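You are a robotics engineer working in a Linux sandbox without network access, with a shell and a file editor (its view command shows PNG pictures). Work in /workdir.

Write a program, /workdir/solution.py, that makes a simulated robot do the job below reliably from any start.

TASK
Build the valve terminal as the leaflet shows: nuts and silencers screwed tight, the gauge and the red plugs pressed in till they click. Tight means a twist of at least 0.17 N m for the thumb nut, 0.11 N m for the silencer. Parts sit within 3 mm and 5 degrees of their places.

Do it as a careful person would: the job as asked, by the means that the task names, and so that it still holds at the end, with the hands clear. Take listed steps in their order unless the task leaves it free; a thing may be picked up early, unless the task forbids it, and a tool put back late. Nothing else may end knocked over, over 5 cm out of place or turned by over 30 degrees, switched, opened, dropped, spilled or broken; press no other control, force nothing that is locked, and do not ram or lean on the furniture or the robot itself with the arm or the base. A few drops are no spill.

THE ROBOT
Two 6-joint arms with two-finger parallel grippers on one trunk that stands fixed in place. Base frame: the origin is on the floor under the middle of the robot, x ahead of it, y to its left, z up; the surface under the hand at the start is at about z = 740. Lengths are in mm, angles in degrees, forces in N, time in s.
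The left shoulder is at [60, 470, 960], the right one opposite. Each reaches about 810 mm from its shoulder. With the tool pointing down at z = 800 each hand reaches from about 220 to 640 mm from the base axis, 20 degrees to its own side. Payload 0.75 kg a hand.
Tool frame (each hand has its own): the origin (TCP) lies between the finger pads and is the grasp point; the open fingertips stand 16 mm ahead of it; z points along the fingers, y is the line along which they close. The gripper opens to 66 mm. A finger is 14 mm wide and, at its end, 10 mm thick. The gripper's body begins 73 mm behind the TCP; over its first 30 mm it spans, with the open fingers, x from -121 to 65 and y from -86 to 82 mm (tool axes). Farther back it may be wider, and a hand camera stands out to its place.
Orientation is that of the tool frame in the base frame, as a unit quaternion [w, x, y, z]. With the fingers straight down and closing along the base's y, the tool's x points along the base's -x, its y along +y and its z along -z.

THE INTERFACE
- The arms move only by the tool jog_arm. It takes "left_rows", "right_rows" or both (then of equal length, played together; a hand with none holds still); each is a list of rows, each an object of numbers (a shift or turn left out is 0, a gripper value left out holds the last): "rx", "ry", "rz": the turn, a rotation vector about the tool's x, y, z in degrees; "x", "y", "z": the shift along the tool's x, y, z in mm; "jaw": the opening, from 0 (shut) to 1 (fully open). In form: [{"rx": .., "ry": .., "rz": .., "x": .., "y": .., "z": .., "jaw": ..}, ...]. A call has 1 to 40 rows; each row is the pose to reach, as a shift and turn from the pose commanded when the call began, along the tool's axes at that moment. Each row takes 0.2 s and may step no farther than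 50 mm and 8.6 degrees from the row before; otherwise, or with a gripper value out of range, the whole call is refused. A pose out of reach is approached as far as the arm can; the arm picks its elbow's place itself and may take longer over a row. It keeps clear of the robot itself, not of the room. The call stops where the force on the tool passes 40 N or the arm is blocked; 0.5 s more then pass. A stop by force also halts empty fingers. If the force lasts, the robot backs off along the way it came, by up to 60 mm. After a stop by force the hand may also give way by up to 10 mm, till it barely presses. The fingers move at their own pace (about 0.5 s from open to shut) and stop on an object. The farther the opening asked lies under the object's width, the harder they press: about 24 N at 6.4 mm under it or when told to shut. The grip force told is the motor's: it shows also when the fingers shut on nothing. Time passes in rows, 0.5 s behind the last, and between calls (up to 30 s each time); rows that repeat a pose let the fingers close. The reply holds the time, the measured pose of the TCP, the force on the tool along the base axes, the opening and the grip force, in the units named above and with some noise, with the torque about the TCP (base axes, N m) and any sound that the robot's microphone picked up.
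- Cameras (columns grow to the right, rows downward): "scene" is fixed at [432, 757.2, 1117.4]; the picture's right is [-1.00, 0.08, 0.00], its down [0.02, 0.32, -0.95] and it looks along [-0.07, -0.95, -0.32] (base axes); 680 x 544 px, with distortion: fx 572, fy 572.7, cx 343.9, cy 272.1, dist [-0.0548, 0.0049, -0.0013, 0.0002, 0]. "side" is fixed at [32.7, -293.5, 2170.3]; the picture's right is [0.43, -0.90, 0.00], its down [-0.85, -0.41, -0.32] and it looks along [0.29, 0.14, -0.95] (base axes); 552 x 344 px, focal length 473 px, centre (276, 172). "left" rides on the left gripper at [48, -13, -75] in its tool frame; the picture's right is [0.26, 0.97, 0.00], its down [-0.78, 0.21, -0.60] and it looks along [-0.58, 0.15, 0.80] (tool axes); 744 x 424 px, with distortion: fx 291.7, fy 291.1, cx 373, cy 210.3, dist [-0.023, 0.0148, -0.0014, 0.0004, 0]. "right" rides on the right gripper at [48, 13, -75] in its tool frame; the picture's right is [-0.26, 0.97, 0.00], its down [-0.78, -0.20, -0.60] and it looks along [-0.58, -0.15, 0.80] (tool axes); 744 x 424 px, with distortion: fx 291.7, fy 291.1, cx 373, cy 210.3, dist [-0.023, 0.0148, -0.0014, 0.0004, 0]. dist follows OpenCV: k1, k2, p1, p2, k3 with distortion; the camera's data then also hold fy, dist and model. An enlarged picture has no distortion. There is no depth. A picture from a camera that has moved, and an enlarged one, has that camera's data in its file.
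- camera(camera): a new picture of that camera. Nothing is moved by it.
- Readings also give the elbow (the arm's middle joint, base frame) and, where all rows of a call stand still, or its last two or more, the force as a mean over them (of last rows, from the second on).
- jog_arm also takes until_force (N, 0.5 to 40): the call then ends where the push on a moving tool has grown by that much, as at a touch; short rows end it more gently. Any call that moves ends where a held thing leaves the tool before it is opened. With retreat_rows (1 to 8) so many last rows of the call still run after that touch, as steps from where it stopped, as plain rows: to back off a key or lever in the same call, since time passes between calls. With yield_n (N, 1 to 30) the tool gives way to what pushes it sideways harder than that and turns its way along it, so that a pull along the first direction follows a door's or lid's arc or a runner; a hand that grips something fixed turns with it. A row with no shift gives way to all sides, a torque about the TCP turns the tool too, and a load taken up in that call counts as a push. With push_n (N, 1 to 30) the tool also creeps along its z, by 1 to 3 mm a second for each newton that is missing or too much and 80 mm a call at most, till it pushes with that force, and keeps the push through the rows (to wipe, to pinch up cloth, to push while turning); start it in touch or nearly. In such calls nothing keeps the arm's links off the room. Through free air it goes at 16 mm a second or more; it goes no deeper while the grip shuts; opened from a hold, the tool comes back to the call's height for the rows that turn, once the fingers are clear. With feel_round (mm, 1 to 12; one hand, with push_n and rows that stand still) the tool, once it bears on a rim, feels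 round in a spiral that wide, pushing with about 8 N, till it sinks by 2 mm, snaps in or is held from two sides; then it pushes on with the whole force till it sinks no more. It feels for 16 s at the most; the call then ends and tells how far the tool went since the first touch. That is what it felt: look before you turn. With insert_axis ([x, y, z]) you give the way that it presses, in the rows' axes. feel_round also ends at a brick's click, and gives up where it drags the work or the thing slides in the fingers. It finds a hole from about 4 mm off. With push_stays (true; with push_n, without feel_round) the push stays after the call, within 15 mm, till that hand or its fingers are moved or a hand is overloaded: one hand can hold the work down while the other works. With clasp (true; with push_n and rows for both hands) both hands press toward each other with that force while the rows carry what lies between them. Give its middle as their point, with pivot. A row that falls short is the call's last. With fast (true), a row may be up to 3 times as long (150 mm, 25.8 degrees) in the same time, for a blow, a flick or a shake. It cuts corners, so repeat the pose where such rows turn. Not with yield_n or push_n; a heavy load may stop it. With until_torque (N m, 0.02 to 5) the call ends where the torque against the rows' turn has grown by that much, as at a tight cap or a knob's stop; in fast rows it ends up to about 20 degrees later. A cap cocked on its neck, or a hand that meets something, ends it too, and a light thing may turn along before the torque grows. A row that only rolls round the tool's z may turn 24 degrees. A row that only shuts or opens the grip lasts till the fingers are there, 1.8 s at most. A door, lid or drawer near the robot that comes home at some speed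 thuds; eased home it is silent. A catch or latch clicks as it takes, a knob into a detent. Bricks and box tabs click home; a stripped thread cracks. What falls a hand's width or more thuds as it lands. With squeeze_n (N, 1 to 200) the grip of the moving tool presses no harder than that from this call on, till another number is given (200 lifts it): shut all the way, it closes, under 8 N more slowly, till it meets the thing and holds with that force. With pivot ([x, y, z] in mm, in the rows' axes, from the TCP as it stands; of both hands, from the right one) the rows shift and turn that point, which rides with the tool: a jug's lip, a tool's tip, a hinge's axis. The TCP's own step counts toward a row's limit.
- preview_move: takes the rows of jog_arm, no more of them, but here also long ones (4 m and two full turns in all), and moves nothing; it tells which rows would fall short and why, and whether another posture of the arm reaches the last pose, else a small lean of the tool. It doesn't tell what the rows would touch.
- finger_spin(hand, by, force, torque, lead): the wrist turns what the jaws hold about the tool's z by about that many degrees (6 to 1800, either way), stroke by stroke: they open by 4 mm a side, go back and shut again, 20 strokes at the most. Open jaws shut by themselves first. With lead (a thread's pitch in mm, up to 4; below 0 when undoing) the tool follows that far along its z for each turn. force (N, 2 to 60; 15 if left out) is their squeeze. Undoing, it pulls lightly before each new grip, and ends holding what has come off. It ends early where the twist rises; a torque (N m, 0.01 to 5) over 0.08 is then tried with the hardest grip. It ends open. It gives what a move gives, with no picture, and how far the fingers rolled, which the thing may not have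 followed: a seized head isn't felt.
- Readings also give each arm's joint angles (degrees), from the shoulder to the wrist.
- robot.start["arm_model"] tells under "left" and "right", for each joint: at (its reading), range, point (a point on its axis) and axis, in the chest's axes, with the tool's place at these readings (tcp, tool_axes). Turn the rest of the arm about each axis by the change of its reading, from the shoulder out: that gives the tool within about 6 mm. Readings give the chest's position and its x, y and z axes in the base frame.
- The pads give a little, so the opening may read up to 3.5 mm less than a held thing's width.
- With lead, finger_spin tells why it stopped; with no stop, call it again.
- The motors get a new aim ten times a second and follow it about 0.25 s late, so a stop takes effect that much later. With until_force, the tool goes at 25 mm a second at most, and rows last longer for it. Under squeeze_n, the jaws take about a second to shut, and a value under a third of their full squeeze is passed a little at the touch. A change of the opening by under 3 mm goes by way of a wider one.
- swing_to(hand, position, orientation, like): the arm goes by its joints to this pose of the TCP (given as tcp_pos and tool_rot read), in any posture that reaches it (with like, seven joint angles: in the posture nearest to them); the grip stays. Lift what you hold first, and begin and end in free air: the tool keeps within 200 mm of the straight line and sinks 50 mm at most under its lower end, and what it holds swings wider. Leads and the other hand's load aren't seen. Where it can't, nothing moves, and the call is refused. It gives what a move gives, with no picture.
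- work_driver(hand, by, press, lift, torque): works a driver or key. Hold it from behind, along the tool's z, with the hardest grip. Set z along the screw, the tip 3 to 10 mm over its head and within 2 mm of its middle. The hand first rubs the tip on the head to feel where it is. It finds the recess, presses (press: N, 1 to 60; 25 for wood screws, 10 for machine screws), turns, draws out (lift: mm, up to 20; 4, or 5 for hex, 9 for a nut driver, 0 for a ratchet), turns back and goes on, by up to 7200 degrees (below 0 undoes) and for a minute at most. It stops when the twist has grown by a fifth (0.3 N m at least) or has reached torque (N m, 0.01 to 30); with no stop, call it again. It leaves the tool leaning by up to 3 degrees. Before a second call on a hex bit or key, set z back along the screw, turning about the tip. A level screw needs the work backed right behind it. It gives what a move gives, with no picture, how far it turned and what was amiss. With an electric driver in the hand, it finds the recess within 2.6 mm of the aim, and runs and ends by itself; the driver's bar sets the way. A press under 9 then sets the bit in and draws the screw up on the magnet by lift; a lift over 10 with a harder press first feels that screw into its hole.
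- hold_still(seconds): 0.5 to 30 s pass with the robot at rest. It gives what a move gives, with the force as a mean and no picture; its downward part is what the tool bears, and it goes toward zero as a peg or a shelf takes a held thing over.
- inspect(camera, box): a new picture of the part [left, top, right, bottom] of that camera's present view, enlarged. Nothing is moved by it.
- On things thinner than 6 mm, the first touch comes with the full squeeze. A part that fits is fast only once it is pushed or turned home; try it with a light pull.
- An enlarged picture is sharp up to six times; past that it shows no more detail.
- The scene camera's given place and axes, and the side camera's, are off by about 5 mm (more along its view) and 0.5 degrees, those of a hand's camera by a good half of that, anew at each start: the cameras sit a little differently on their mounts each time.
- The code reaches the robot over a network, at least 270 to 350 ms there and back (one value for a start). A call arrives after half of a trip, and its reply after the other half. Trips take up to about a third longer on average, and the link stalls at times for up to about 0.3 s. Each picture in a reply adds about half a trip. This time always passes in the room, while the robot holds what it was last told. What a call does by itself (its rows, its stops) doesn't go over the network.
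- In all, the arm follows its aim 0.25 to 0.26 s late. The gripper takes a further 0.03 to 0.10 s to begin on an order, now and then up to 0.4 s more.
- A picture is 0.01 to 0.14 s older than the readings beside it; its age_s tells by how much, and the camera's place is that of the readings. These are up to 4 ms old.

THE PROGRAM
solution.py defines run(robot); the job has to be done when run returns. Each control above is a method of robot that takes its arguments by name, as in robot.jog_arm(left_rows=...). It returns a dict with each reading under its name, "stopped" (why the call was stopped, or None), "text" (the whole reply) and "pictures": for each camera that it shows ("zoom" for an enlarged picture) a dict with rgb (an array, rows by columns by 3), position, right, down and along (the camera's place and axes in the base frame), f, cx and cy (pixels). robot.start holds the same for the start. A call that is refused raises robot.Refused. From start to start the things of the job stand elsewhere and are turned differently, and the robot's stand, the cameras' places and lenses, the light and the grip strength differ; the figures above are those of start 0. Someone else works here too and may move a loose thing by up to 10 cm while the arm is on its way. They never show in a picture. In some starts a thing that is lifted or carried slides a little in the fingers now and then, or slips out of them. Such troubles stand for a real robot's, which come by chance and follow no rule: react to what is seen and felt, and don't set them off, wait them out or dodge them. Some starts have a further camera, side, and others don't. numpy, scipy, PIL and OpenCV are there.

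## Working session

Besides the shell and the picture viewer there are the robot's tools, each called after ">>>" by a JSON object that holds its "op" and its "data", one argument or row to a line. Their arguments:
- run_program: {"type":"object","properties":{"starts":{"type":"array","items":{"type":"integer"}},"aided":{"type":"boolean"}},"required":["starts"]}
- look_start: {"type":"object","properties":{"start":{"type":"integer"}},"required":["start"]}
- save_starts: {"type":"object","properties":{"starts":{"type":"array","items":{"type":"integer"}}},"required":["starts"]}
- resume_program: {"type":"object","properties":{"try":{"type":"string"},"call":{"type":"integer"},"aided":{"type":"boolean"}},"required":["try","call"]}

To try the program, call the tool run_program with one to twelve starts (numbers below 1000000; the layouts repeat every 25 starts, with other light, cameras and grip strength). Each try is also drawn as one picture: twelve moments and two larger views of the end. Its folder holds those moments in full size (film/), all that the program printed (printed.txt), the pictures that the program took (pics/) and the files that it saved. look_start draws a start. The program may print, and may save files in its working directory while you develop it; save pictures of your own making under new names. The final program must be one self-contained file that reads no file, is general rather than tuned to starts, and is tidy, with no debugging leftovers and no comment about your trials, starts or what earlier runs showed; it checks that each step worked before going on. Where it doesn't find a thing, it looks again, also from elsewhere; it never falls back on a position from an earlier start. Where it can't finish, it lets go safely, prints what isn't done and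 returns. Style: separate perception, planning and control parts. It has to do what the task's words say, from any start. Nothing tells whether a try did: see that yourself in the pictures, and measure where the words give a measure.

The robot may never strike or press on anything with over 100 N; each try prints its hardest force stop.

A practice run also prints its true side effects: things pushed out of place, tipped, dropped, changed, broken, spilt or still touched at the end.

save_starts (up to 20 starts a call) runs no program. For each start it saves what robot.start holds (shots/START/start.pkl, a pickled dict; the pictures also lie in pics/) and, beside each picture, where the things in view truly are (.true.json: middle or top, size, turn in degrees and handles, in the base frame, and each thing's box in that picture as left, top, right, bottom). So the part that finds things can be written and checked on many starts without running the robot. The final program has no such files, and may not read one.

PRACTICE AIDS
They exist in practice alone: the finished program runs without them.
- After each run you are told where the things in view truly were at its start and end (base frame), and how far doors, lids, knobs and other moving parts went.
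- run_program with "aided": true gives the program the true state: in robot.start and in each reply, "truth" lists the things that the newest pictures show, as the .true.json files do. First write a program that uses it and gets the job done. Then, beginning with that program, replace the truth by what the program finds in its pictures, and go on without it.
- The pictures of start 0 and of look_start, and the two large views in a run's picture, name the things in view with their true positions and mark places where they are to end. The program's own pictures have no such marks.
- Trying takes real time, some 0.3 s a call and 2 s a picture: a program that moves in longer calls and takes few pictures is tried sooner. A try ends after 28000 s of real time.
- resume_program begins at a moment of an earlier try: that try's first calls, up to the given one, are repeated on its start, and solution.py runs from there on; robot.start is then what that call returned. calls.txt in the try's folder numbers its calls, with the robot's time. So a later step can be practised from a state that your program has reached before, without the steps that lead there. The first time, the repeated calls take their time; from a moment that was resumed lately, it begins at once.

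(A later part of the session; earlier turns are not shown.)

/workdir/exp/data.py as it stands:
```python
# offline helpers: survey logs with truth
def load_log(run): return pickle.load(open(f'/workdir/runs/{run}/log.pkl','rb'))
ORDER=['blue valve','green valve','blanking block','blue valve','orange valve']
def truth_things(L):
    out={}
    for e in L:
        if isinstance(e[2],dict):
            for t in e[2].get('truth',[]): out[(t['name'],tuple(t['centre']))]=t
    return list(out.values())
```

```bash
cd /workdir; cat src/80*.py; cat src/70*.py
```

```text
# ======================================================================================
# The job
# ======================================================================================

class NoGrasp(Trouble):
    """No hand can get at a part."""


class Job:
    """`doubtful` are the seats to look at after a trouble, and `is_stale` tells that loose parts may have moved."""

    STATION_VIEWS = ((340, 20, 0), (240, 70, 10), (230, -30, -10), (230, 45, 30), (200, 110, 0),
                     (300, -10, 15), (280, 90, -10), (260, 0, -15), (320, 45, 10))
    TABLE_VIEWS = {"left": ((350, 150, 0, -20), (400, 150, 0, -10), (450, 300, -30, -20)),
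                   "right": ((250, 0, 0, -10), (400, -225, 60, -10), (400, -300, 0, -20), (400, -375, 60, -20),
                             (500, -375, 60, -20), (350, -525, 0, -20))}
    VIEW_CHANGES = ((0, 0, 0, 0), (-30, 40, -45, 12), (30, -40, 40, 8))
    ATTEMPTS = 12

    def __init__(self, robot):
        self.world = World(Calibration(robot.start))
        self.hands = {name: Hand(robot, name, self.world) for name in HANDS}
        self.doubtful = []
        self.is_stale = True

    def _use(self, name):
        """That hand, once the other is out of its way."""
        for hand in self.hands.values():
            if hand.name != name:
                hand.park()
        return self.hands[name]

    def _use_nearer(self, point):
        return self._use(min(HANDS, key=lambda name: np.linalg.norm(self.hands[name].arm.linkage.shoulder - point)))

    def _use_for(self, step):
        return self._use_nearer((self.world.station @ step.seat)[:3, 3])

    def _calibrate(self):
        """Finds the station, and from several views of it learns where each hand truly is."""
        calibration = self.world.calibration
        for hand in self.hands.values():
            hand.arm.swing(hand.arm.joints_for(Hand.PARKING[hand.name]))
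        for name in HANDS[::-1]:
            hand = self._use(name)
            for view in self.STATION_VIEWS:
                target = apply(self.world.station, (-30 if calibration.sightings else -60, 0, 0))
                hand.move_to(view_pose(calibration, name, target, *view), FULL_OPENING)
                hand.eye.shoot()
                hand.eye.station()
                if calibration.knows(name) == 5:
                    break
            if calibration.knows(name) < 3:
                raise Trouble(f"the {name} camera does not find the manifold")
        note("calibration", calibration.values.reshape(5, 6))

    def _survey(self, kind):
        """Looks the table over, and again from elsewhere while no part of that kind is found."""
        for change in self.VIEW_CHANGES:
            views = []
            for name, places in self.TABLE_VIEWS.items():
                hand = self._use(name)
                for x, y, yaw, tilt in np.add(places, change):
                    hand.move_to(hand_pose((x, y, 1010), yaw, tilt), FULL_OPENING)
                    views.append(hand.eye.shoot().view(self.world.fixtures()))
            self.world.take_stock(views)
            note("stock", [(part.kind.name, *part.middle.round().tolist()) for part in self.world.loose])
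            if self.world.loose_of(kind):
                self.is_stale = False
                return
        raise Trouble(f"no {kind.name} is to be seen")

    def _best_pick(self, plan):
        return plan.pick({name: hand.arm.tool for name, hand in self.hands.items()})

    def _settle_on_pick(self, plan):
        """Looks at the plan's part till it is clear how that lies; returns the best way to take it, or None."""
        part, pick, is_studied = plan.part, self._best_pick(plan), False
        for _ in range(4):
            if not is_studied and (pick is None or part.may_have_tumbled):
                plan.correct(self._use_nearer(part.middle).study(part))
                pick, is_studied = self._best_pick(plan), True
            if pick is None:
                break
            frame, is_convincing = self._use(pick.hand).look_at(part, pick)
            part.may_have_tumbled = not (is_convincing or is_studied)
            if frame is not None and not part.may_have_tumbled:
                note("seen", part.kind.name, pose_twist(inverse(part.frame) @ frame))
                plan.correct(frame)
            before, pick = pick, self._best_pick(plan)
            if before.is_like(pick) and not part.may_have_tumbled:
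                break
        return pick

    def _take(self, plan):
        """Picks the plan's part up; returns the hand that holds it."""
        part, pick = plan.part, self._settle_on_pick(plan)
        if pick is None:
            raise NoGrasp(f"the {part.kind.name} can't be grasped where it lies")
        note("pick", pick.hand, pick.cost, pose_twist(pick.grasp.tool), pick.grasp.width, pick.opening, pick.tool[:3, 3], pick.tool[:3, 2])
        hand = self._use(pick.hand)
        hand.pick_up(part, pick)
        return hand

    def _bring(self, plan):
        """Moves the plan's part to where the plan ends, by way of stops if need be."""
        for _ in range(Plan.MOST_STOPS + 2):
            hand = self._take(plan)
            frame, is_seat = plan.place(hand.name, hand.grasp)
            if frame is None:
                raise Trouble(f"there is no place for the {plan.kind.name} as it is held")
            if is_seat:
                self.doubtful = [plan.step] + ([] if BAR_STEP in self.world.seated else list(self.world.seated))
                hand.install(plan.step, inverse(plan.station) @ frame)
                return self._check(plan.step, hand)
            hand.set_down(frame)
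            if plan.step is None:
                return
        raise Trouble(f"the {plan.kind.name} does not come to its seat")

    def _fill(self, step):
        """Brings the handiest part into the step's seat; a neighbour that bars all grasps is first put aside."""
        world = self.world
        if not world.astray(step) and (self.is_stale or not world.loose_of(step.kind)):
            self._survey(step.kind)
        plans = [Plan(world, part, step) for part in world.astray(step) or world.loose_of(step.kind)]
        plan = min(plans, key=lambda plan: getattr(self._best_pick(plan), "cost", np.inf))
        try:
            self._bring(plan)
        except NoGrasp:
            neighbours = world.neighbours(plan.part)
            if not neighbours:
                raise
            obstacles = (other for other in neighbours if self._best_pick(Plan(world.lacking(other), plan.part, step)))
            self._bring(Plan(world, next(obstacles, neighbours[0]), None, away_from=plan.part))
            self._bring(Plan(world, plan.part, step))
        note("DONE", step)

    def _check(self, step, hand=None):
        """Makes sure by a look that the step's part sits right."""
        (hand or self._use_for(step)).check_seat(step)
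        if step not in self.world.seated:
            self.doubtful = [other for other in self.doubtful if other is not step]
            raise Trouble(f"{step} does not sit right")
        self.doubtful = []

    def _turn(self, step, work):
        """Does one piece of screwing on the step's part, lets go and looks at it; returns what the work does."""
        hand, self.doubtful = self._use_for(step), [step]
        result = work(Screwing(hand, step))
        hand.let_go(Strokes.ROOM)
        self._check(step, hand)
        return result

    def _tighten(self, step):
        world = self.world
        if step in world.turned_home:
            return
        is_tight = self._turn(step, Screwing.tighten)
        if world.seated[step] > 0:
            if step is NUT_STEPS[-1]:
                world.turned_home.discard(NUT_STEPS[0])
                world.fast.discard(NUT_STEPS[0])
                self._turn(NUT_STEPS[0], Screwing.loosen)
            raise Trouble(f"{step} has not come down to its seat")
        world.turned_home.add(step)
        if is_tight:
            world.fast.add(step)
        note("TIGHT", step, is_tight)

    def _clamp(self):
        """Tightens the nuts only when both are nearly home, since one alone would lever the bar up."""
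        first, second = NUT_STEPS
        if first not in self.world.turned_home:
            for _ in range(3):
                if self.world.seated[first] > Screwing.WAITING_HEIGHT + 0.5:
                    self._turn(first, Screwing.run_near)
            self._turn(second, Screwing.run_home_and_ease)
        self._tighten(first)
        self._tighten(second)

    def _complete(self, step):
        """Does what is left to do of the step."""
        if step not in self.world.seated:
            self._fill(step)
        if step is NUT_STEPS[-1]:
            self._clamp()
        elif step in SILENCER_STEPS:
            self._tighten(step)

    def _review(self):
        """After a trouble: empties the hands, and finds out what is in the seats that they have been at."""
        self.is_stale = True
        for hand in self.hands.values():
            hand.get_free()
        while self.doubtful:
            self._use_for(self.doubtful[0]).check_seat(self.doubtful[0])
            del self.doubtful[0]

    def _insist(self, step, then_check):
        """Completes all steps up to this one and looks at some earlier ones again, starting afresh after any trouble."""
        for attempt in range(self.ATTEMPTS):
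            try:
                if attempt:
                    self._review()
                for due in STEPS[:STEPS.index(step) + 1]:
                    self._complete(due)
                for earlier in then_check:
                    self._check(earlier)
                return
            except Trouble as trouble:
                print(f"Trouble with {step}: {trouble}.")
                note("TROUBLE", step, trouble)
        raise Trouble(f"{self.ATTEMPTS} attempts at {step} have failed")

    def build(self):
        self._calibrate()
        checks = {VALVE_STEPS[-1]: VALVE_STEPS[:-1], PLUG_STEPS[-1]: [GAUGE_STEP, PLUG_STEPS[0]]}
        for step in STEPS:
            self._insist(step, checks.get(step, ()))

    def finish(self):
        """Leaves the hands empty and clear, and tells what isn't done."""
        for hand in sorted(self.hands.values(), key=lambda hand: hand.part is None):
            for _ in range(3):
                try:
                    hand.get_free()
                    hand.park()
                    break
                except Trouble as trouble:
                    print(f"Trouble while clearing up: {trouble}.")
        for step in STEPS:
            if not self.world.is_done(step):
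                print(f"Not done: {step}" + (" is in place but was not found fast." if step in self.world.seated else "."))
        if all(map(self.world.is_done, STEPS)):
            print("The valve terminal is built.")


def job(robot):
    job = Job(robot)
    try:
        job.build()
    except Trouble as trouble:
        print(f"Stopped: {trouble}.")
    job.finish()


# ======================================================================================
# Control: what one hand does with its camera's help
# ======================================================================================

class Hand:
    """`part` is what the hand carries, by `grasp`; meanwhile it is not among the world's loose parts."""

    PARKING = {"left": hand_pose((330, 420, 1030)), "right": hand_pose((330, -480, 1030))}
    SEAT_VIEWS = ((200, 45, 22), (200, 10, 15), (210, 80, 10))
    STUDY_VIEWS = ((90, 22), (30, 25), (-30, 22), (30, -10), (-40, -10), (100, -10), (30, 5), (150, 15), (-80, 10))
    OFFSETS = ((0, 0), (0, 0), (0.9, 0), (-0.9, 0), (0, 0.9), (0, -0.9))
    BAR_OFFSETS = ((0, 0), (0, 0), (0, 2), (0, -2), (0, 4), (0, -4), (0.9, 1), (-0.9, -1), (-0.9, 3), (0.9, -3))
    PUSHES = (12.0, 20.0)
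    FIRST_STROKE = 150.0
    LEAST_REACH = 170.0

    def __init__(self, robot, name, world):
        self.name, self.world = name, world
        self.arm = Arm(robot, name, world.calibration)
        self.eye = Eye(robot, self.arm, world)
        self.part, self.grasp = None, None

    @property
    def load(self):
        return Body(self.part.kind.shape, self.arm.tool @ inverse(self.grasp.tool))

    @property
    def tip(self):
        """The held part's foot in the tool's frame."""
        return inverse(self.grasp.tool)[:3, 3]

    @property
    def lever(self):
        return 0.0 if self.part.kind.is_round else self.part.kind.shape.radius * 0.7

    def _outline(self, opening):
        points = [finger_points(opening), HOUSING_POINTS]
        if self.part is not None:
            points.append(apply(inverse(self.grasp.tool), skin(self.part.kind.shape.solids, 10)))
        return np.concatenate(points)

    def _can_reach(self, tool):
        joints = self.arm.joints_for(tool)
        return np.isfinite(strain(joints, tool)) and self.arm.linkage.reach(joints) > self.LEAST_REACH

    def move_to(self, tool, opening=None, stay_clear=False):
        """Goes to the pose over all that is known, or to a clear pose straight above it."""
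        arm, offsets = self.arm, self.world.calibration.offsets(self.name)
        terrain = Terrain(self.world.bodies())
        points = self._outline(max(arm.opening, opening or 0))
        if stay_clear:
            tool = raised(tool, max(terrain.lift(apply(tool, points)), 0))
        arm.travel(route(terrain, arm.linkage, arm.joints + offsets, arm.joints_for(tool) + offsets, points),
                   tool, opening)

    def rise(self):
        self.move_to(raised(self.arm.tool, 30), stay_clear=True)

    def park(self):
        if np.linalg.norm(self.arm.miss(self.PARKING[self.name])[:3]) > 60:
            self.move_to(self.PARKING[self.name])

    def look_at(self, part, pick):
        """Where the part lies (or None) and whether that is convincing, as seen on the way to that pick."""
        self.move_to(pick.tool @ pose((0, 0, -60)), FULL_OPENING, stay_clear=True)
        return self.eye.loose_part(part)

    def study(self, part):
        """Where and how the part lies, as seen from several sides."""
        world, shape, shots = self.world, part.kind.shape, []
        tools = [view_pose(world.calibration, self.name, part.middle, 145 + shape.radius, *view)
                 for view in self.STUDY_VIEWS]
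        for tool in [tool for tool in tools if self._can_reach(tool)][:4]:
            self.move_to(tool, FULL_OPENING, stay_clear=True)
            shots.append(self.eye.shoot(Body(shape, part.frame), margin=25))
        frame = studied_pose(shots, part, world.bodies(without=part)) if shots else None
        note_truth("study", part.kind, frame, self.eye)
        if frame is None:
            world.loose.remove(part)
            world.mirages.append(part)
            raise Trouble(f"the {part.kind.name} is not where it was")
        part.may_have_tumbled = False
        return frame

    def reach(self, tool, opening):
        """Brings the open fingers to that pose from above."""
        above = 6 - Terrain(self.world.bodies()).gap(apply(tool, finger_points(opening)), Terrain.WIDE)
        self.move_to(raised(tool, above), opening)
        self.lower(tool, above)

    def lower(self, tool, above):
        """Lowers the open fingers to the pose from so far above it, and once more if they come to rest amiss."""
        arm = self.arm
        for _ in range(3):
            arm.arrive(raised(tool, above))
            if arm.descend(tool, give=6) > 4:
                raise Trouble(f"the {self.name} fingers met something on their way down")
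            arm.relax()
            note("lowered", arm.miss(tool))
            if abs(arm.height_over(tool)) < 2.5 and arm.aside_of(tool) < 3:
                return

    def pick_up(self, part, pick):
        """Shuts the fingers on the part, lifts it and sees how it is held."""
        arm, tool = self.arm, pick.tool
        self.world.failed_picks.append(tool)
        part.may_have_tumbled = True
        self.reach(tool, pick.opening)
        miss = inverse(tool) @ arm.tool
        arm.grip(0)
        note("gripped", arm.opening, pick.grasp.width, pose_twist(miss))
        if not -4.5 < arm.opening - pick.grasp.width < (9 if pick.opening == FULL_OPENING else 2.5):
            arm.grip(pick.opening)
            raise Trouble(f"the fingers did not shut on the {part.kind.name} as they should")
        self.world.failed_picks.pop()
        self.world.loose.remove(part)
        self.part, self.grasp = part, Grasp(pick.grasp.tool @ pose(miss[:3, 3] * [1, 0, 1]), pick.grasp.width)
        self.rise()
        self.eye.shoot_load(self.load)
        self._confirm_grasp()

    def _renew_grasp(self):
        """Takes the grasp from the last pictures; returns whether they show the part in the fingers."""
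        frame = self.eye.held_part(self.part.kind, self.load.frame) if self.arm.opening > self.grasp.width - 5 else None
        if frame is not None:
            note("held", pose_twist(inverse(self.grasp.tool) @ inverse(frame) @ self.arm.tool))
            self.grasp = Grasp(inverse(frame) @ self.arm.tool, self.grasp.width)
        return frame is not None

    def _confirm_grasp(self):
        if not self._renew_grasp():
            raise Trouble(f"the {self.part.kind.name} does not show in the fingers")

    def let_go(self, room, relax=True):
        """Takes the load off what the fingers hold, opens them by that much and rises clear."""
        if relax:
            self.arm.relax()
        self.arm.grip(self.arm.opening + 1 + room)
        self.rise()

    def set_down(self, frame):
        """Lowers the held part onto a free spot till it touches; from higher up when it can't be seen well."""
        self.move_to(frame @ self.grasp.tool, stay_clear=True)
        self.eye.shoot_load(self.load)
        doubt = 5 if self._renew_grasp() else 15
        tool = frame @ self.grasp.tool
        self.move_to(raised(tool, 2 * doubt + 4))
        self.arm.arrive(raised(tool, 2 * doubt), self.tip)
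        note("set down", self.arm.descend(tool, self.tip, self.lever, to=-doubt, give=1.5))
        self.part.frame, self.part.may_have_tumbled = self.load.frame, doubt > 5
        self.world.loose.append(self.part)
        self.part = None
        self.let_go(Plan.PICK_ROOM)

    def get_free(self):
        """Puts aside what the hand carries, and leaves it open and clear of all."""
        if self.part is not None and self.arm.opening > 4:
            self.rise()
            plan = Plan(self.world, self.part, None)
            frame, _ = plan.place(self.name, self.grasp)
            self.set_down(plan.anywhere(self.name, self.grasp) if frame is None else frame)
        self.part = None
        if self.arm.is_squeezing:
            self.let_go(Plan.SEAT_ROOM)

    def install(self, step, seat):
        """Brings the held part into that pose in the station, or onto its thread there, and lets go."""
        enter = {"set": self._set, "press": self._press, "screw": self._start_thread}[step.fixing]
        can_turn = step.thread is not None and self.grasp.is_upright
        if can_turn:
            strokes = Strokes.plan(self.world, self.name, step)
            roll = self.arm.roll_for(self.world.station @ seat @ self.grasp.tool)
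            seat = seat @ yawed(roll - max(min(roll, strokes.last - self.FIRST_STROKE), strokes.first))
        for offset in self.BAR_OFFSETS if step is BAR_STEP else self.OFFSETS:
            if enter(step, self._line_up(step, moved(seat, (*offset, 0)))):
                break
        else:
            raise Trouble(f"the {step.kind.name} does not go in")
        axis, self.part = self.load.frame, None
        self.world.seated[step] = step.start_height
        if can_turn:
            angle = min(strokes.last - self.arm.roll, self.FIRST_STROKE)
            self.arm.lean()
            self.arm.swivel(pose(axis[:3, 3]), -angle)
            self.world.seated[step] -= step.thread.pitch * angle / 360
            note("first stroke", angle, strokes.first, strokes.last, self.arm.twist)
        self.let_go(Plan.SEAT_ROOM, relax=step.fixing != "press")
        if step.fixing == "press" and self.arm.has_clicked:
            self.world.fast.add(step)

    def _line_up(self, step, seat):
        """Brings the part close over the way into its seat; returns the hand's pose at which it would be home."""
        arm = self.arm
        self.move_to(raised(self.world.station @ seat @ self.grasp.tool, step.entry), stay_clear=True)
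        station = self.eye.station_past(self.load)
        self._confirm_grasp()
        tool = station @ seat @ self.grasp.tool
        arm.arrive(raised(tool, arm.height_over(tool, self.tip) - 4), self.tip)
        arm.descend(tool, self.tip, self.lever, to=step.entry + 7)
        return self.eye.station_past(self.load) @ seat @ self.grasp.tool

    def _set(self, step, tool):
        """Lowers the part onto its pins or studs and lets them guide it home; returns whether it went all the way."""
        arm = self.arm
        height = arm.descend(tool, self.tip, self.lever, to=step.entry - 4, give=3)
        note("set", height, arm.miss(tool, self.tip))
        if height > step.entry - 2.5:
            return False
        tool = moved(tool, -arm.miss(tool, self.tip)[:3] * [1, 1, 0])
        for give in (4, 12):
            height = arm.descend(tool, self.tip, self.lever, to=-2, give=give)
            note("set on", height, arm.miss(tool, self.tip))
            if height < 2.5:
                return True
        return False

    def _press(self, step, tool):
        """Presses the part into its port; returns whether it clicked."""
        self.arm.heard = ""
        height = self.arm.descend(tool, self.tip, self.lever, to=step.entry - 3, give=1.5)
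        note("press", height, self.arm.miss(tool, self.tip))
        for force in self.PUSHES:
            if not self.arm.has_clicked:
                self.arm.feel_in(force)
                note("pressed", force, self.arm.miss(tool, self.tip), self.arm.heard)
        return self.arm.has_clicked

    def _start_thread(self, step, tool):
        """Lowers the part till it bears on its thread; returns whether it got there."""
        length = step.thread.length
        height = self.arm.descend(tool, self.tip, self.lever, to=length - 1, give=2)
        note("thread", height, self.arm.miss(tool, self.tip))
        highest = length + 0.4 * (step.entry - length)
        if height > highest and self.arm.feel_in(self.PUSHES[0]):
            highest = length + 3.5
        note("felt", highest, self.arm.miss(tool, self.tip))
        return self.arm.height_over(tool, self.tip) < highest and self.arm.aside_of(tool, self.tip) < 5

    def check_seat(self, step):
        """Looks at the step's seat, from elsewhere too if need be, and notes in the world what is there."""
        world, sightings = self.world, []
        world.expect_seated(step)
        for view in self.SEAT_VIEWS:
            target = apply(world.station @ step.seat, (0, 0, 20))
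            self.move_to(view_pose(world.calibration, self.name, target, *view), FULL_OPENING, stay_clear=True)
            offset = self.eye.seated_part(step)
            note("check", step, world.seated[step], None if offset is None else pose_twist(offset))
            if offset is not None and step.sits_right(offset) and (step.fixing != "press" or step in world.fast):
                world.see_height(step, offset[2, 3])
                return
            sightings += [] if offset is None else [offset]
        if step not in world.fast or len(sightings) > 1:
            world.unseat(step, sightings[-1] if sightings else None)


# ======================================================================================
# Control: screwing
# ======================================================================================

class Screwing:
    """Turns a part that sits on its thread, stroke by stroke, and counts the turns to know its height."""

    RESISTANCE = 0.1
    SNUG, TO_SPARE = 0.12, 0.08
    WAITING_HEIGHT, EASED_HEIGHT = 0.7, 0.33

    def __init__(self, hand, step):
        self.hand, self.arm, self.world, self.step = hand, hand.arm, hand.world, step
        self.strokes = Strokes.plan(self.world, hand.name, step)
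        self.height = self.world.seated[step]
        self.per_mm = 360 / step.thread.pitch
        self.has_hold = False

    @contextlib.contextmanager
    def _counting(self):
        begin = self.arm.roll
        try:
            yield
        finally:
            self.height -= (self.arm.roll - begin) / self.per_mm
            self.world.seated[self.step] = max(self.height, 0.0)

    def _take_hold(self, roll):
        """Shuts the fingers on the part anew, with the wrist at that roll."""
        arm, strokes = self.arm, self.strokes
        tool = raised(strokes.tool, self.world.seated[self.step]) @ yawed(roll)
        if self.has_hold:
            arm.relax()
            arm.grip(strokes.opening)
            arm.swing(arm.resting_aim(arm.joints_for(tool)))
            note("back", arm.miss(tool), arm.twist)
            if not -1.5 < arm.height_over(tool) < 2.5 or arm.aside_of(tool) > 2.5:
                self.hand.lower(tool, 9)
        else:
            self.hand.reach(tool, strokes.opening)
        arm.grip(0)
        note("hold", arm.miss(tool), arm.opening)
        self.has_hold = True
        if not -4 < arm.opening - self.step.kind.pinches[0].width < 2:
            raise Trouble(f"the fingers did not shut on {self.step} as they should")
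        if self.height > self.step.thread.length - 1:
            arm.lean()

    def _make_room(self, angle):
        """Takes a new hold unless the present one can be turned onward by that angle."""
        if not self.has_hold or self.strokes.last - self.arm.roll < angle:
            self._take_hold(self.strokes.first)

    def _turn_down(self, to):
        """Turns the part down to that height, slowly near its seat; returns whether it resisted before."""
        while (self.height - to) * self.per_mm > 10:
            self._make_room(20)
            free = (self.height - 0.5) * self.per_mm
            most, pace = (free, 22) if free > 30 else (225, 6)
            angle = min(most, (self.height - to) * self.per_mm, self.strokes.last - self.arm.roll)
            with self._counting():
                resisted = self.arm.spin(angle, pace, self.RESISTANCE)
            note("spin", angle, pace, resisted, self.height, self.arm.twist, self.arm.miss(raised(self.strokes.tool, self.height))[:3], self.arm.opening)
            if resisted:
                return True
        return False

    def _wrench(self, twist):
        """Turns on in small steps till the part has twice held that twist; returns the twists that it held."""
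        self._make_room(42)
        twists = np.zeros(0)
        with self._counting():
            while len(twists) < 7 and np.sum(twists > twist) < 2:
                twists = np.r_[twists, self.arm.wrench(6)]
        note("wrench", twists, self.arm.friction, self.height, self.arm.miss(raised(self.strokes.tool, self.height))[:3], self.arm.opening, self.arm.heard)
        self.arm.relax()
        return twists

    def _drive(self, to, twist, to_spare=0.0):
        """Turns the part down to that height or till it holds that twist; returns whether it held it."""
        slips = 0
        while slips < 3 and self._turn_down(to):
            twists = self._wrench(twist + to_spare)
            if np.sum(twists > twist + to_spare / (1 + slips)) >= 2:
                return True
            slips += np.median(twists) > 0.5 * twist
        return False

    def _ease(self, to):
        """Turns the part back up to that height."""
        while (angle := (to - self.height) * self.per_mm) > 10:
            if not self.has_hold or self.arm.roll - self.strokes.first < 20:
                self._take_hold(min(self.strokes.first + angle + 5, self.strokes.last))
            with self._counting():
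                self.arm.spin(max(-angle, self.strokes.first - self.arm.roll), 12)
            note("eased", self.height)

    def tighten(self):
        """Turns the part home; returns whether it then held the twist that counts as tight."""
        is_tight = self._drive(-2.0, self.step.thread.twist, self.TO_SPARE)
        self.world.seated[self.step] = 0.0
        return is_tight

    def run_near(self):
        """Turns the part down till it stands a little above its seat."""
        self._drive(self.WAITING_HEIGHT, self.SNUG)

    def run_home_and_ease(self):
        """Turns the part home and a little way back."""
        self._drive(-2.0, self.SNUG)
        self._ease(self.height + self.EASED_HEIGHT + np.clip(-self.height, 0, 0.3))

    def loosen(self):
        self._ease(self.height + self.step.thread.pitch)
```

```bash
cd /workdir; cat src/20*.py src/44*.py; cat tmp/ng.py; cat tmp/plan.py
```

```text
# ======================================================================================
# The things of the job. A part's origin is the middle of its foot; z is up when it stands.
# The station's origin lies on the manifold's top face under the middle valve, with the ports toward -x.
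# ======================================================================================

TABLE_TOP = 740.0
MANIFOLD_HEIGHT = 36.0
VALVE_PLACES = (56.0, 28.0, 0.0, -28.0, -56.0)
PORTS = (-47.0, -71.0)
PORT_TOP = 10.0
PIN_TOP = 7.5
STUDS = ((-10.0, 90.0), (-10.0, -90.0))
STUD_TOP = 53.5
EXHAUSTS = ((12.0, -140.0), (-66.0, -140.0))
GAUGE_PORT = (-27.0, -180.0)
DIAL_HEIGHT, ARC_RADIUS, ARC_ANGLE = 34.8, 13.0, 13.5
MAT_X, MAT_Y = (-130.0, 550.0), (-800.0, 360.0)

MAT, ALUMINIUM, STEEL, GREY = (98, 125, 112), (200, 200, 198), (150, 150, 140), (162, 167, 169)
DARK, BLACK, WHITE, HOLE = (68, 69, 71), (48, 48, 49), (216, 216, 214), (85, 85, 80)
BLUE, GREEN, ORANGE, RED = (64, 126, 196), (70, 152, 90), (208, 98, 66), (188, 48, 52)
BRASS, OLIVE, BRONZE, YELLOW = (164, 139, 68), (88, 102, 52), (158, 116, 68), (210, 165, 40)


def manifold_shape():
    solids = [block((-84, 34), (-204, 110), (-30, 0), ALUMINIUM),
              block((-90, 42), (-233, 139), (-MANIFOLD_HEIGHT, -30), DARK)]
    for y in VALVE_PLACES:
        solids.append(paint(rectangle((-26, 26), (y - 10.5, y + 10.5), 0), DARK))
        solids += [paint(circle(2.2, 0.05, (x, y), 12), STEEL) for x in (2, -4, -10)]
        solids += [rod(2, (0, PIN_TOP), HOLE, (x, y), 1.2, 12) for x in (-19, 12)]
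        for x in PORTS:
            solids += [rod(6.8, (0, 8), ALUMINIUM, (x, y), corners=16), rod(7.2, (8, PORT_TOP), BLUE, (x, y)),
                       paint(circle(3.3, PORT_TOP, (x, y), 16), HOLE)]
    solids += [rod(3, (0, STUD_TOP), STEEL, at, corners=16) for at in STUDS]
    solids += [paint(circle(5.2, 0, at), HOLE) for at in EXHAUSTS]
    return Shape(solids + [paint(circle(4.4, 0, GAUGE_PORT), HOLE)])


def leaflet_shape():
    """A board that leans back along x, cut into level strips."""
    rims = [rectangle((x - 96, x - 92), (-210, 210), x * 265 / 188) for x in np.linspace(0, 188, 20)]
    return Shape([Solid(low, high, WHITE) for low, high in zip(rims, rims[1:])])


def valve_shape(colour):
    return Shape([block((3.8, 27), (-10.7, 10.7), (30, 45.3), colour), block((-27, 27), (-11, 11), (0, 30), GREY),
                  block((-27.6, -27), (-10, 10), (3, 25.7), BLACK), paint(circle(2, 45.3, (20.7, 0), 12), YELLOW)])


MANIFOLD = manifold_shape()
BENCH = Shape([block(MAT_X, MAT_Y, (-MANIFOLD_HEIGHT - 20, -MANIFOLD_HEIGHT), MAT),
               block((-32, 142), (-407, -289), (-MANIFOLD_HEIGHT, -20), GREY),
               block((-34, -18), (-219, -204.5), (-23, -7), OLIVE)])
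LEAFLET = leaflet_shape()


@dataclass
class Pinch:
    """Where the pads may meet a part: the line along which they close, a point on it and the width there."""
    axis: np.ndarray
    point: tuple
    width: float


@dataclass(eq=False)
class Kind:
    """A sort of part. Its shape's first solid has the colour that gives it away.

    `ups` are its own directions that may point up when it rests, and `alike` is the turn about z
    after which it fits its seat just the same (0 for any turn)."""
    name: str
    shape: Shape
    ups: tuple
    pinches: tuple
    alike: float
    is_round: bool = False

    def rests(self):
        """Its poses at rest on a level face, with its middle over the origin."""
        frames = [pose(rotation=turn_between(up, Z)) for up in self.ups]
        return [moved(frame, -np.r_[apply(frame, self.shape.middle)[:2], self.shape.lowest(frame)]) for frame in frames]


def tipped(angle):
    """The direction of a part that points up when it has tipped over by that angle."""
    return about(Y, angle) @ Z


BLOCK_PINCHES = (*(Pinch(Y, (x, 0, 22), 22) for x in (0, -15, 15)), Pinch(X, (0, 0, 22), 54), Pinch(Z, (-12, 0, 15), 30))


def valve_kind(name, colour):
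    return Kind(name, valve_shape(colour), (Z, Y, -Y, X, -X, tipped(153.6)), BLOCK_PINCHES, 360)


BLUE_VALVE = valve_kind("blue valve", BLUE)
GREEN_VALVE = valve_kind("green valve", GREEN)
ORANGE_VALVE = valve_kind("orange valve", ORANGE)
BLANK = Kind("blanking block",
             Shape([block((-27, 27), (-11, 11), (0, 30), BLACK), block((8.2, 24.2), (-8.1, 8.1), (30, 33.4), WHITE)]),
             (Z, Y, -Y, X, -X, tipped(174.5)), BLOCK_PINCHES, 360)
BAR = Kind("clamp bar",
           Shape([block((-8, 8), (-102, 102), (0, 10), BRASS)]
                 + [paint(circle(3.7, 10, (0, y)), (70, 55, 25)) for y in (90, -90)]),
           (Z, X), (Pinch(X, (0, 0, 6.2), 16), Pinch(Z, (0, 0, 5), 10)), 180)
NUT = Kind("thumb nut",
           Shape([rod(12.2, (7, 18.2), BLACK), rod(7.5, (0, 7), BLACK),
                  paint(circle(3.3, 18.2, corners=16), (8, 8, 8))]),
           (Z, X, -Z, tipped(56)), (Pinch(Y, (0, 0, 12.6), 24.4), Pinch(Z, (0, 0, 9.1), 18.2)), 0, True)
SILENCER = Kind("silencer",
                Shape([rod(8.5, (22.5, 43.2), BRONZE, top_radius=6.3), rod(9.8, (7.6, 22.5), OLIVE),
                       rod(4.9, (0, 7.6), OLIVE), rod(6.3, (43.2, 45), BRONZE, top_radius=4.7)]),
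                (Z, X), (Pinch(Y, (0, 0, 17), 19.6), Pinch(Z, (0, 0, 22.5), 45)), 0, True)
GAUGE = Kind("gauge",
             Shape([rod(17.9, (17, DIAL_HEIGHT), BLACK, corners=32), rod(3.7, (0, 8), OLIVE), rod(6.4, (8, 17), OLIVE),
                    paint(circle(15.9, DIAL_HEIGHT, corners=32), WHITE)]),
             (Z, X, -Z, tipped(50.5)), (Pinch(Y, (0, 0, 26), 35.8), Pinch(Z, (0, 0, 17.4), 34.8)), 360, True)
PLUG = Kind("red plug",
            Shape([rod(6, (8.8, 25.6), RED), rod(2.8, (0, 8.8), RED), rod(6, (25.6, 27), RED, top_radius=4.7)]),
            (Z, X), (Pinch(Y, (0, 0, 19), 12), Pinch(Z, (0, 0, 13.5), 27)), 0, True)
KINDS = (BLUE_VALVE, GREEN_VALVE, ORANGE_VALVE, BAR, BLANK, GAUGE, SILENCER, PLUG, NUT)


@dataclass
class Thread:
    """How far above its seat a screw's thread starts, how high on it the fingertips go, and the twist that is tight."""
    length: float
    hold: float
    twist: float
    pitch: float = 1.0


@dataclass(eq=False)
class Step:
    """One part of the leaflet: its seat in the station, how far above it the part enters, how it is fixed,
    and by how much the hand that brings it may slant."""
    kind: Kind
    where: str
    seat: np.ndarray
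    entry: float
    fixing: str
    slant: float
    thread: Thread = None

    def __str__(self):
        return f"the {self.kind.name} {self.where}"

    @property
    def start_height(self):
        """How far above its seat the part stands once it has been brought there."""
        return self.thread.length if self.thread else 0.0

    def sits_right(self, offset):
        """Whether a part with this pose in the seat's frame is in its seat, or on the thread to it."""
        alike = self.kind.alike
        skew = (heading(offset[:, 0]) + alike / 2) % alike - alike / 2 if alike else 0.0
        return (np.hypot(*offset[:2, 3]) < 2.5 and offset[2, 3] < self.start_height + 2.5
                and angle_between(offset[:3, 2], Z) < 4.5 and abs(skew) < 4.5)


VALVE_STEPS = [Step(kind, f"on place {index + 1}", pose((0, VALVE_PLACES[index], 0)), PIN_TOP, "set", 31)
               for kind, index in ((BLUE_VALVE, 0), (GREEN_VALVE, 1), (BLUE_VALVE, 3), (ORANGE_VALVE, 4), (BLANK, 2))]
BAR_STEP = Step(BAR, "over the studs", pose((STUDS[0][0], 0, 30)), STUD_TOP - 30, "set", 31)
NUT_STEPS = [Step(NUT, f"on the {side} stud", pose((*at, 40)), STUD_TOP - 40, "screw", 16, Thread(6.0, 10.0, 0.17))
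             for side, at in zip(("left", "right"), STUDS)]
SILENCER_STEPS = [Step(SILENCER, f"in the {side} exhaust", pose((*at, -7)), 7, "screw", 2, Thread(4.1, 13.0, 0.11))
                  for side, at in zip(("far", "near"), EXHAUSTS)]
GAUGE_STEP = Step(GAUGE, "in its port", pose((*GAUGE_PORT, -8)), 8, "press", 2)
PLUG_STEPS = [Step(PLUG, f"in the {side} port of the blanked place", pose((x, 0, 1.2)), PORT_TOP - 1.2, "press", 2)
              for side, x in zip(("far", "near"), PORTS)]
STEPS = [*VALVE_STEPS, BAR_STEP, *NUT_STEPS, *SILENCER_STEPS, GAUGE_STEP, *PLUG_STEPS]


# ======================================================================================
# Perception: what is known of the table
# ======================================================================================

@dataclass(eq=False)
class Part:
    """A loose part. One that `may_have_tumbled` has to be studied from several sides before it is taken."""
    kind: Kind
    frame: np.ndarray
    may_have_tumbled: bool = False

    @property
    def middle(self):
        return apply(self.frame, self.kind.shape.middle)

    @property
    def outline(self):
        return apply(self.frame, skin(self.kind.shape.solids, 12))

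    @property
    def is_upright(self):
        return self.frame[2, 2] > 0.9


class World:
    """The station, the leaflet and the loose parts.

    `seated` tells for each step whose part is in place how far above its seat it stands. `turned_home` holds the
    steps whose parts have been screwed down, and `fast` those whose parts have clicked in or been found tight.
    `failed_picks` are the poses in which a hand has not got hold of a part, and `mirages` are parts that a close look
    has not found where they seemed to be."""

    def __init__(self, calibration):
        self.calibration = calibration
        self.leaflet = None
        self.loose = []
        self.seated = {}
        self.turned_home = set()
        self.fast = set()
        self.failed_picks = []
        self.mirages = []

    @property
    def station(self):
        return self.calibration.station

    def fixtures(self, without=None):
        return ([Body(shape, self.station) for shape in (MANIFOLD, BENCH) if shape is not without]
                + [Body(step.kind.shape, self.station @ raised(step.seat, height))
                   for step, height in self.seated.items() if step is not without])

    def bodies(self, without=None):
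        """All that is known, save one shape, seated step or loose part."""
        return (self.fixtures(without) + ([] if self.leaflet is None else [Body(LEAFLET, self.leaflet)])
                + [Body(part.kind.shape, part.frame) for part in self.loose if part is not without])

    def wanted(self, kind):
        """How many parts of this kind should still lie about."""
        return sum(step.kind is kind and step not in self.seated for step in STEPS)

    def loose_of(self, kind):
        return [part for part in self.loose if part.kind is kind]

    def astray(self, step):
        """The loose parts of the step's kind that lie on its seat, though not as they should."""
        seat = apply(self.station @ step.seat, step.kind.shape.middle)
        return [part for part in self.loose_of(step.kind) if np.linalg.norm((part.middle - seat)[:2]) < 13]

    def expect_seated(self, step):
        """Takes the step's part to be in place till a look tells otherwise."""
        self.loose = [part for part in self.loose if part not in self.astray(step)]
        self.seated.setdefault(step, step.start_height)

    def see_height(self, step, height):
        """A picture is less exact than a count of turns, so it overrules only one that is clearly wrong."""
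        if step.thread and abs(height - self.seated[step]) > 2.5:
            self.seated[step] = float(np.clip(height - 0.5, 0, step.start_height))

    def unseat(self, step, offset):
        """The step's part is not in place: it lies at that pose in the seat's frame, or (None) somewhere else."""
        del self.seated[step]
        self.turned_home.discard(step)
        self.fast.discard(step)
        if offset is not None:
            self.loose.append(Part(step.kind, self.station @ step.seat @ offset, may_have_tumbled=True))

    def is_done(self, step):
        return step in self.seated and (step.fixing == "set" or step in self.fast)

    def neighbours(self, part):
        """The loose parts that lie near enough to this one to be in a hand's way, the nearest first."""
        gaps = {other: np.linalg.norm(other.outline[:, None] - part.outline, axis=2).min()
                for other in self.loose if other is not part}
        return sorted((other for other in gaps if gaps[other] < 100), key=gaps.get)

    def lacking(self, part):
        """The world as it would be without that loose part."""
        world = copy.copy(self)
        world.loose = [other for other in self.loose if other is not part]
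        return world

    def levels_under(self, eye, ray):
        """The heights of the level faces on which a thing may rest that is seen along the ray."""
        levels = []
        for solid in MANIFOLD.solids[:2] + BENCH.solids[1::-1]:
            level = apply(self.station, solid.top[0])[2]
            point = apply(inverse(self.station), eye + ray * (level + 12 - eye[2]) / ray[2])[:2]
            inside = min(np.min(point - solid.top[0, :2]), np.min(solid.top[2, :2] - point))
            levels += [level] * bool(inside > -3)
            if inside > 15:
                break
        return levels

    def take_stock(self, views):
        """Finds the leaflet, keeps the loose parts that still show where they were and finds the others anew."""
        has_looked_before = bool(self.loose or self.seated)
        found = find_leaflet(views, self.station)
        self.leaflet = self.leaflet if found is None else found
        if self.leaflet is not None:
            for view in views:
                view.add(Body(LEAFLET, self.leaflet), colours_known=False)
        self.loose = [part for part in self.loose if still_shows(views, part.kind.shape, part.frame)]
        for view, part in itertools.product(views, self.loose):
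            view.add(Body(part.kind.shape, part.frame))
        for kind in KINDS:
            mirages = [part.middle for part in self.mirages if part.kind is kind]
            frames = find_parts(views, kind, self.wanted(kind) - len(self.loose_of(kind)), self.levels_under, mirages)
            self.loose += [Part(kind, frame, may_have_tumbled=has_looked_before) for frame in frames]
# Monte Carlo of graspability: ng.py KINDINDEX N SEED
import sys
argv=sys.argv; __name__='x'
exec(open('tmp/plan.py').read())
def setting(k, kind):
    W=world(k); W.loose=[]
    step=[st for st in STEPS if st.kind is kind][-1]
    for st in STEPS[:STEPS.index(step)]: W.seated[st]=0.0
    return W,step
def sample(W,kind,rng,T):
    while True:
        at=np.array([rng.uniform(280,660),rng.uniform(-420,260)])
        rests=kind.rests(); rest=rests[rng.choice(len(rests),p=np.r_[0.25,0.55,np.full(len(rests)-2,0.2/max(1,len(rests)-2))]/(0.8+0.2*(len(rests)>2)))]
        f=pose((*at,740))@yawed(rng.uniform(0,360))@rest
        pts=apply(f,skin(kind.shape.solids,4)); h=T.height(pts,Terrain.TIGHT)
        if np.ptp(h)>1 or h.max()>760: continue
        if min(np.linalg.norm(at-l.shoulder[:2]) for l in W.calibration.linkages.values())>690: continue
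        return raised(f,h.max()-740)
if argv[0].endswith('ng.py'):
    kind=KINDS[int(argv[1])]; rng=np.random.default_rng(int(argv[3])); now={h:hand_pose((400,0,900)) for h in HANDS}
    out=[]
    for k in (20,12,4):
        W,step=setting(k,kind); T=Terrain(W.bodies()); plans={}
        for i in range(int(argv[2])//3):
            f=sample(W,kind,rng,T); key=round(f[2,2],1)
            p=Part(kind,f); W.loose=[p]
            if key not in plans: plans[key]=Plan(W,p,step)
            P=plans[key]; P.part=p; pk=P.pick(now)
            out.append((k,f,None if pk is None else pk.cost))
            if pk is None: print(kind.name,W.station[:2,3],'rel',(p.middle-W.station[:3,3]).round(),'tilt %.0f'%angle_between(f[:3,2],Z),'head %.0f'%heading(f[:,2] if kind.is_round else f[:,0]),flush=True)
    print(kind.name,'NOGRASP',sum(o[2] is None for o in out),'of',len(out))
    pickle.dump(out,open('tmp/ng_%s.pkl'%argv[1],'wb'))
import glob,sys
exec(''.join(open(f).read() for f in sorted(glob.glob('src/[1-5]*.py')))+open('exp/dev.py').read()+open('exp/data.py').read())
NAMES={'clamp bar':BAR,'thumb nut':NUT,'silencer':SILENCER,'blanking plug':PLUG,'pressure gauge':GAUGE}
LAY=pickle.load(open('tmp/lay.pkl','rb')); S=pickle.load(open('shots/0/start.pkl','rb'))
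ST=pickle.load(open('tmp/stations.pkl','rb'))
def world(k):
    C=Calibration(S); C.AHEAD=pose([*ST[k][0][:2,3],776]); W=World(C); W.leaflet=ST[k][1]
    for i,t in enumerate(LAY[k][:13]):
        kind=[BLUE_VALVE,GREEN_VALVE,BLANK,BLUE_VALVE,ORANGE_VALVE][i] if i<5 else NAMES[t['name']]
        W.loose.append(Part(kind,pose([*t['centre'][:2],round(t['foot_top_z'][0])+(3 if t['tilt']>45 and kind is PLUG else 0) if t['tilt']<45 or kind is PLUG else 740])@yawed(t['yaw']+90)@kind.rests()[int(t['tilt']>45)]))
    return W
def desc(W,h,T):
    q=W.calibration.linkages[h].backward(T); return '%s%d/e%d'%(h[0].upper(),angle_between(T[:3,2],-Z),q[2])
if __name__=='__main__':
  print(len(FINGER_POINTS),len(HOUSING_POINTS))
  for k in map(int,sys.argv[1:]):
    W=world(k); out=[]; t0=time.time(); now={h:hand_pose((0,0,0)) for h in HANDS}
    for step in STEPS:
        parts=[p for p in W.loose if p.kind is step.kind]; part=parts[0]; s=''
        for n in range(5):
            P=Plan(W,part,step); pk=P.pick(now)
            if pk is None: s+=' NONE'; break
            sk=pose_twist(inverse(part.frame)@pk.tool@inverse(pk.grasp.tool)); rk=np.linalg.norm(sk[:2]); sk=sk[5]
            if n==0: s+='%.0f'%pk.cost
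            s+=' '+desc(W,pk.hand,pk.tool)+('~%d'%round(sk) if abs(sk)>1 else '')+('r' if rk>3 else '')
            fr,seat=P.place(pk.hand,pk.grasp); s+='>'+desc(W,pk.hand,fr@pk.grasp.tool)[1:]
            if seat: break
            part.frame=fr
        if step.thread:
            h=min(HANDS,key=lambda h:np.linalg.norm(W.calibration.linkages[h].shoulder-(W.station@step.seat)[:3,3])); W.loose.remove(part); st=Strokes.plan(W,h,step); W.loose.append(part)
            if st.last-st.first<320: out.append('win%s %d..%d'%(step.where.split()[2],st.first,st.last))
        W.loose.remove(part); W.seated[step]=0
        if not s.split(' ')[0].isdigit() or int(s.split(' ')[0])>7 or step is NUT_STEPS[0]: out.append(step.kind.name.split()[0][:3]+' '+s)
    print(k,'%.0fs'%(time.time()-t0),' | '.join(out),flush=True)
```

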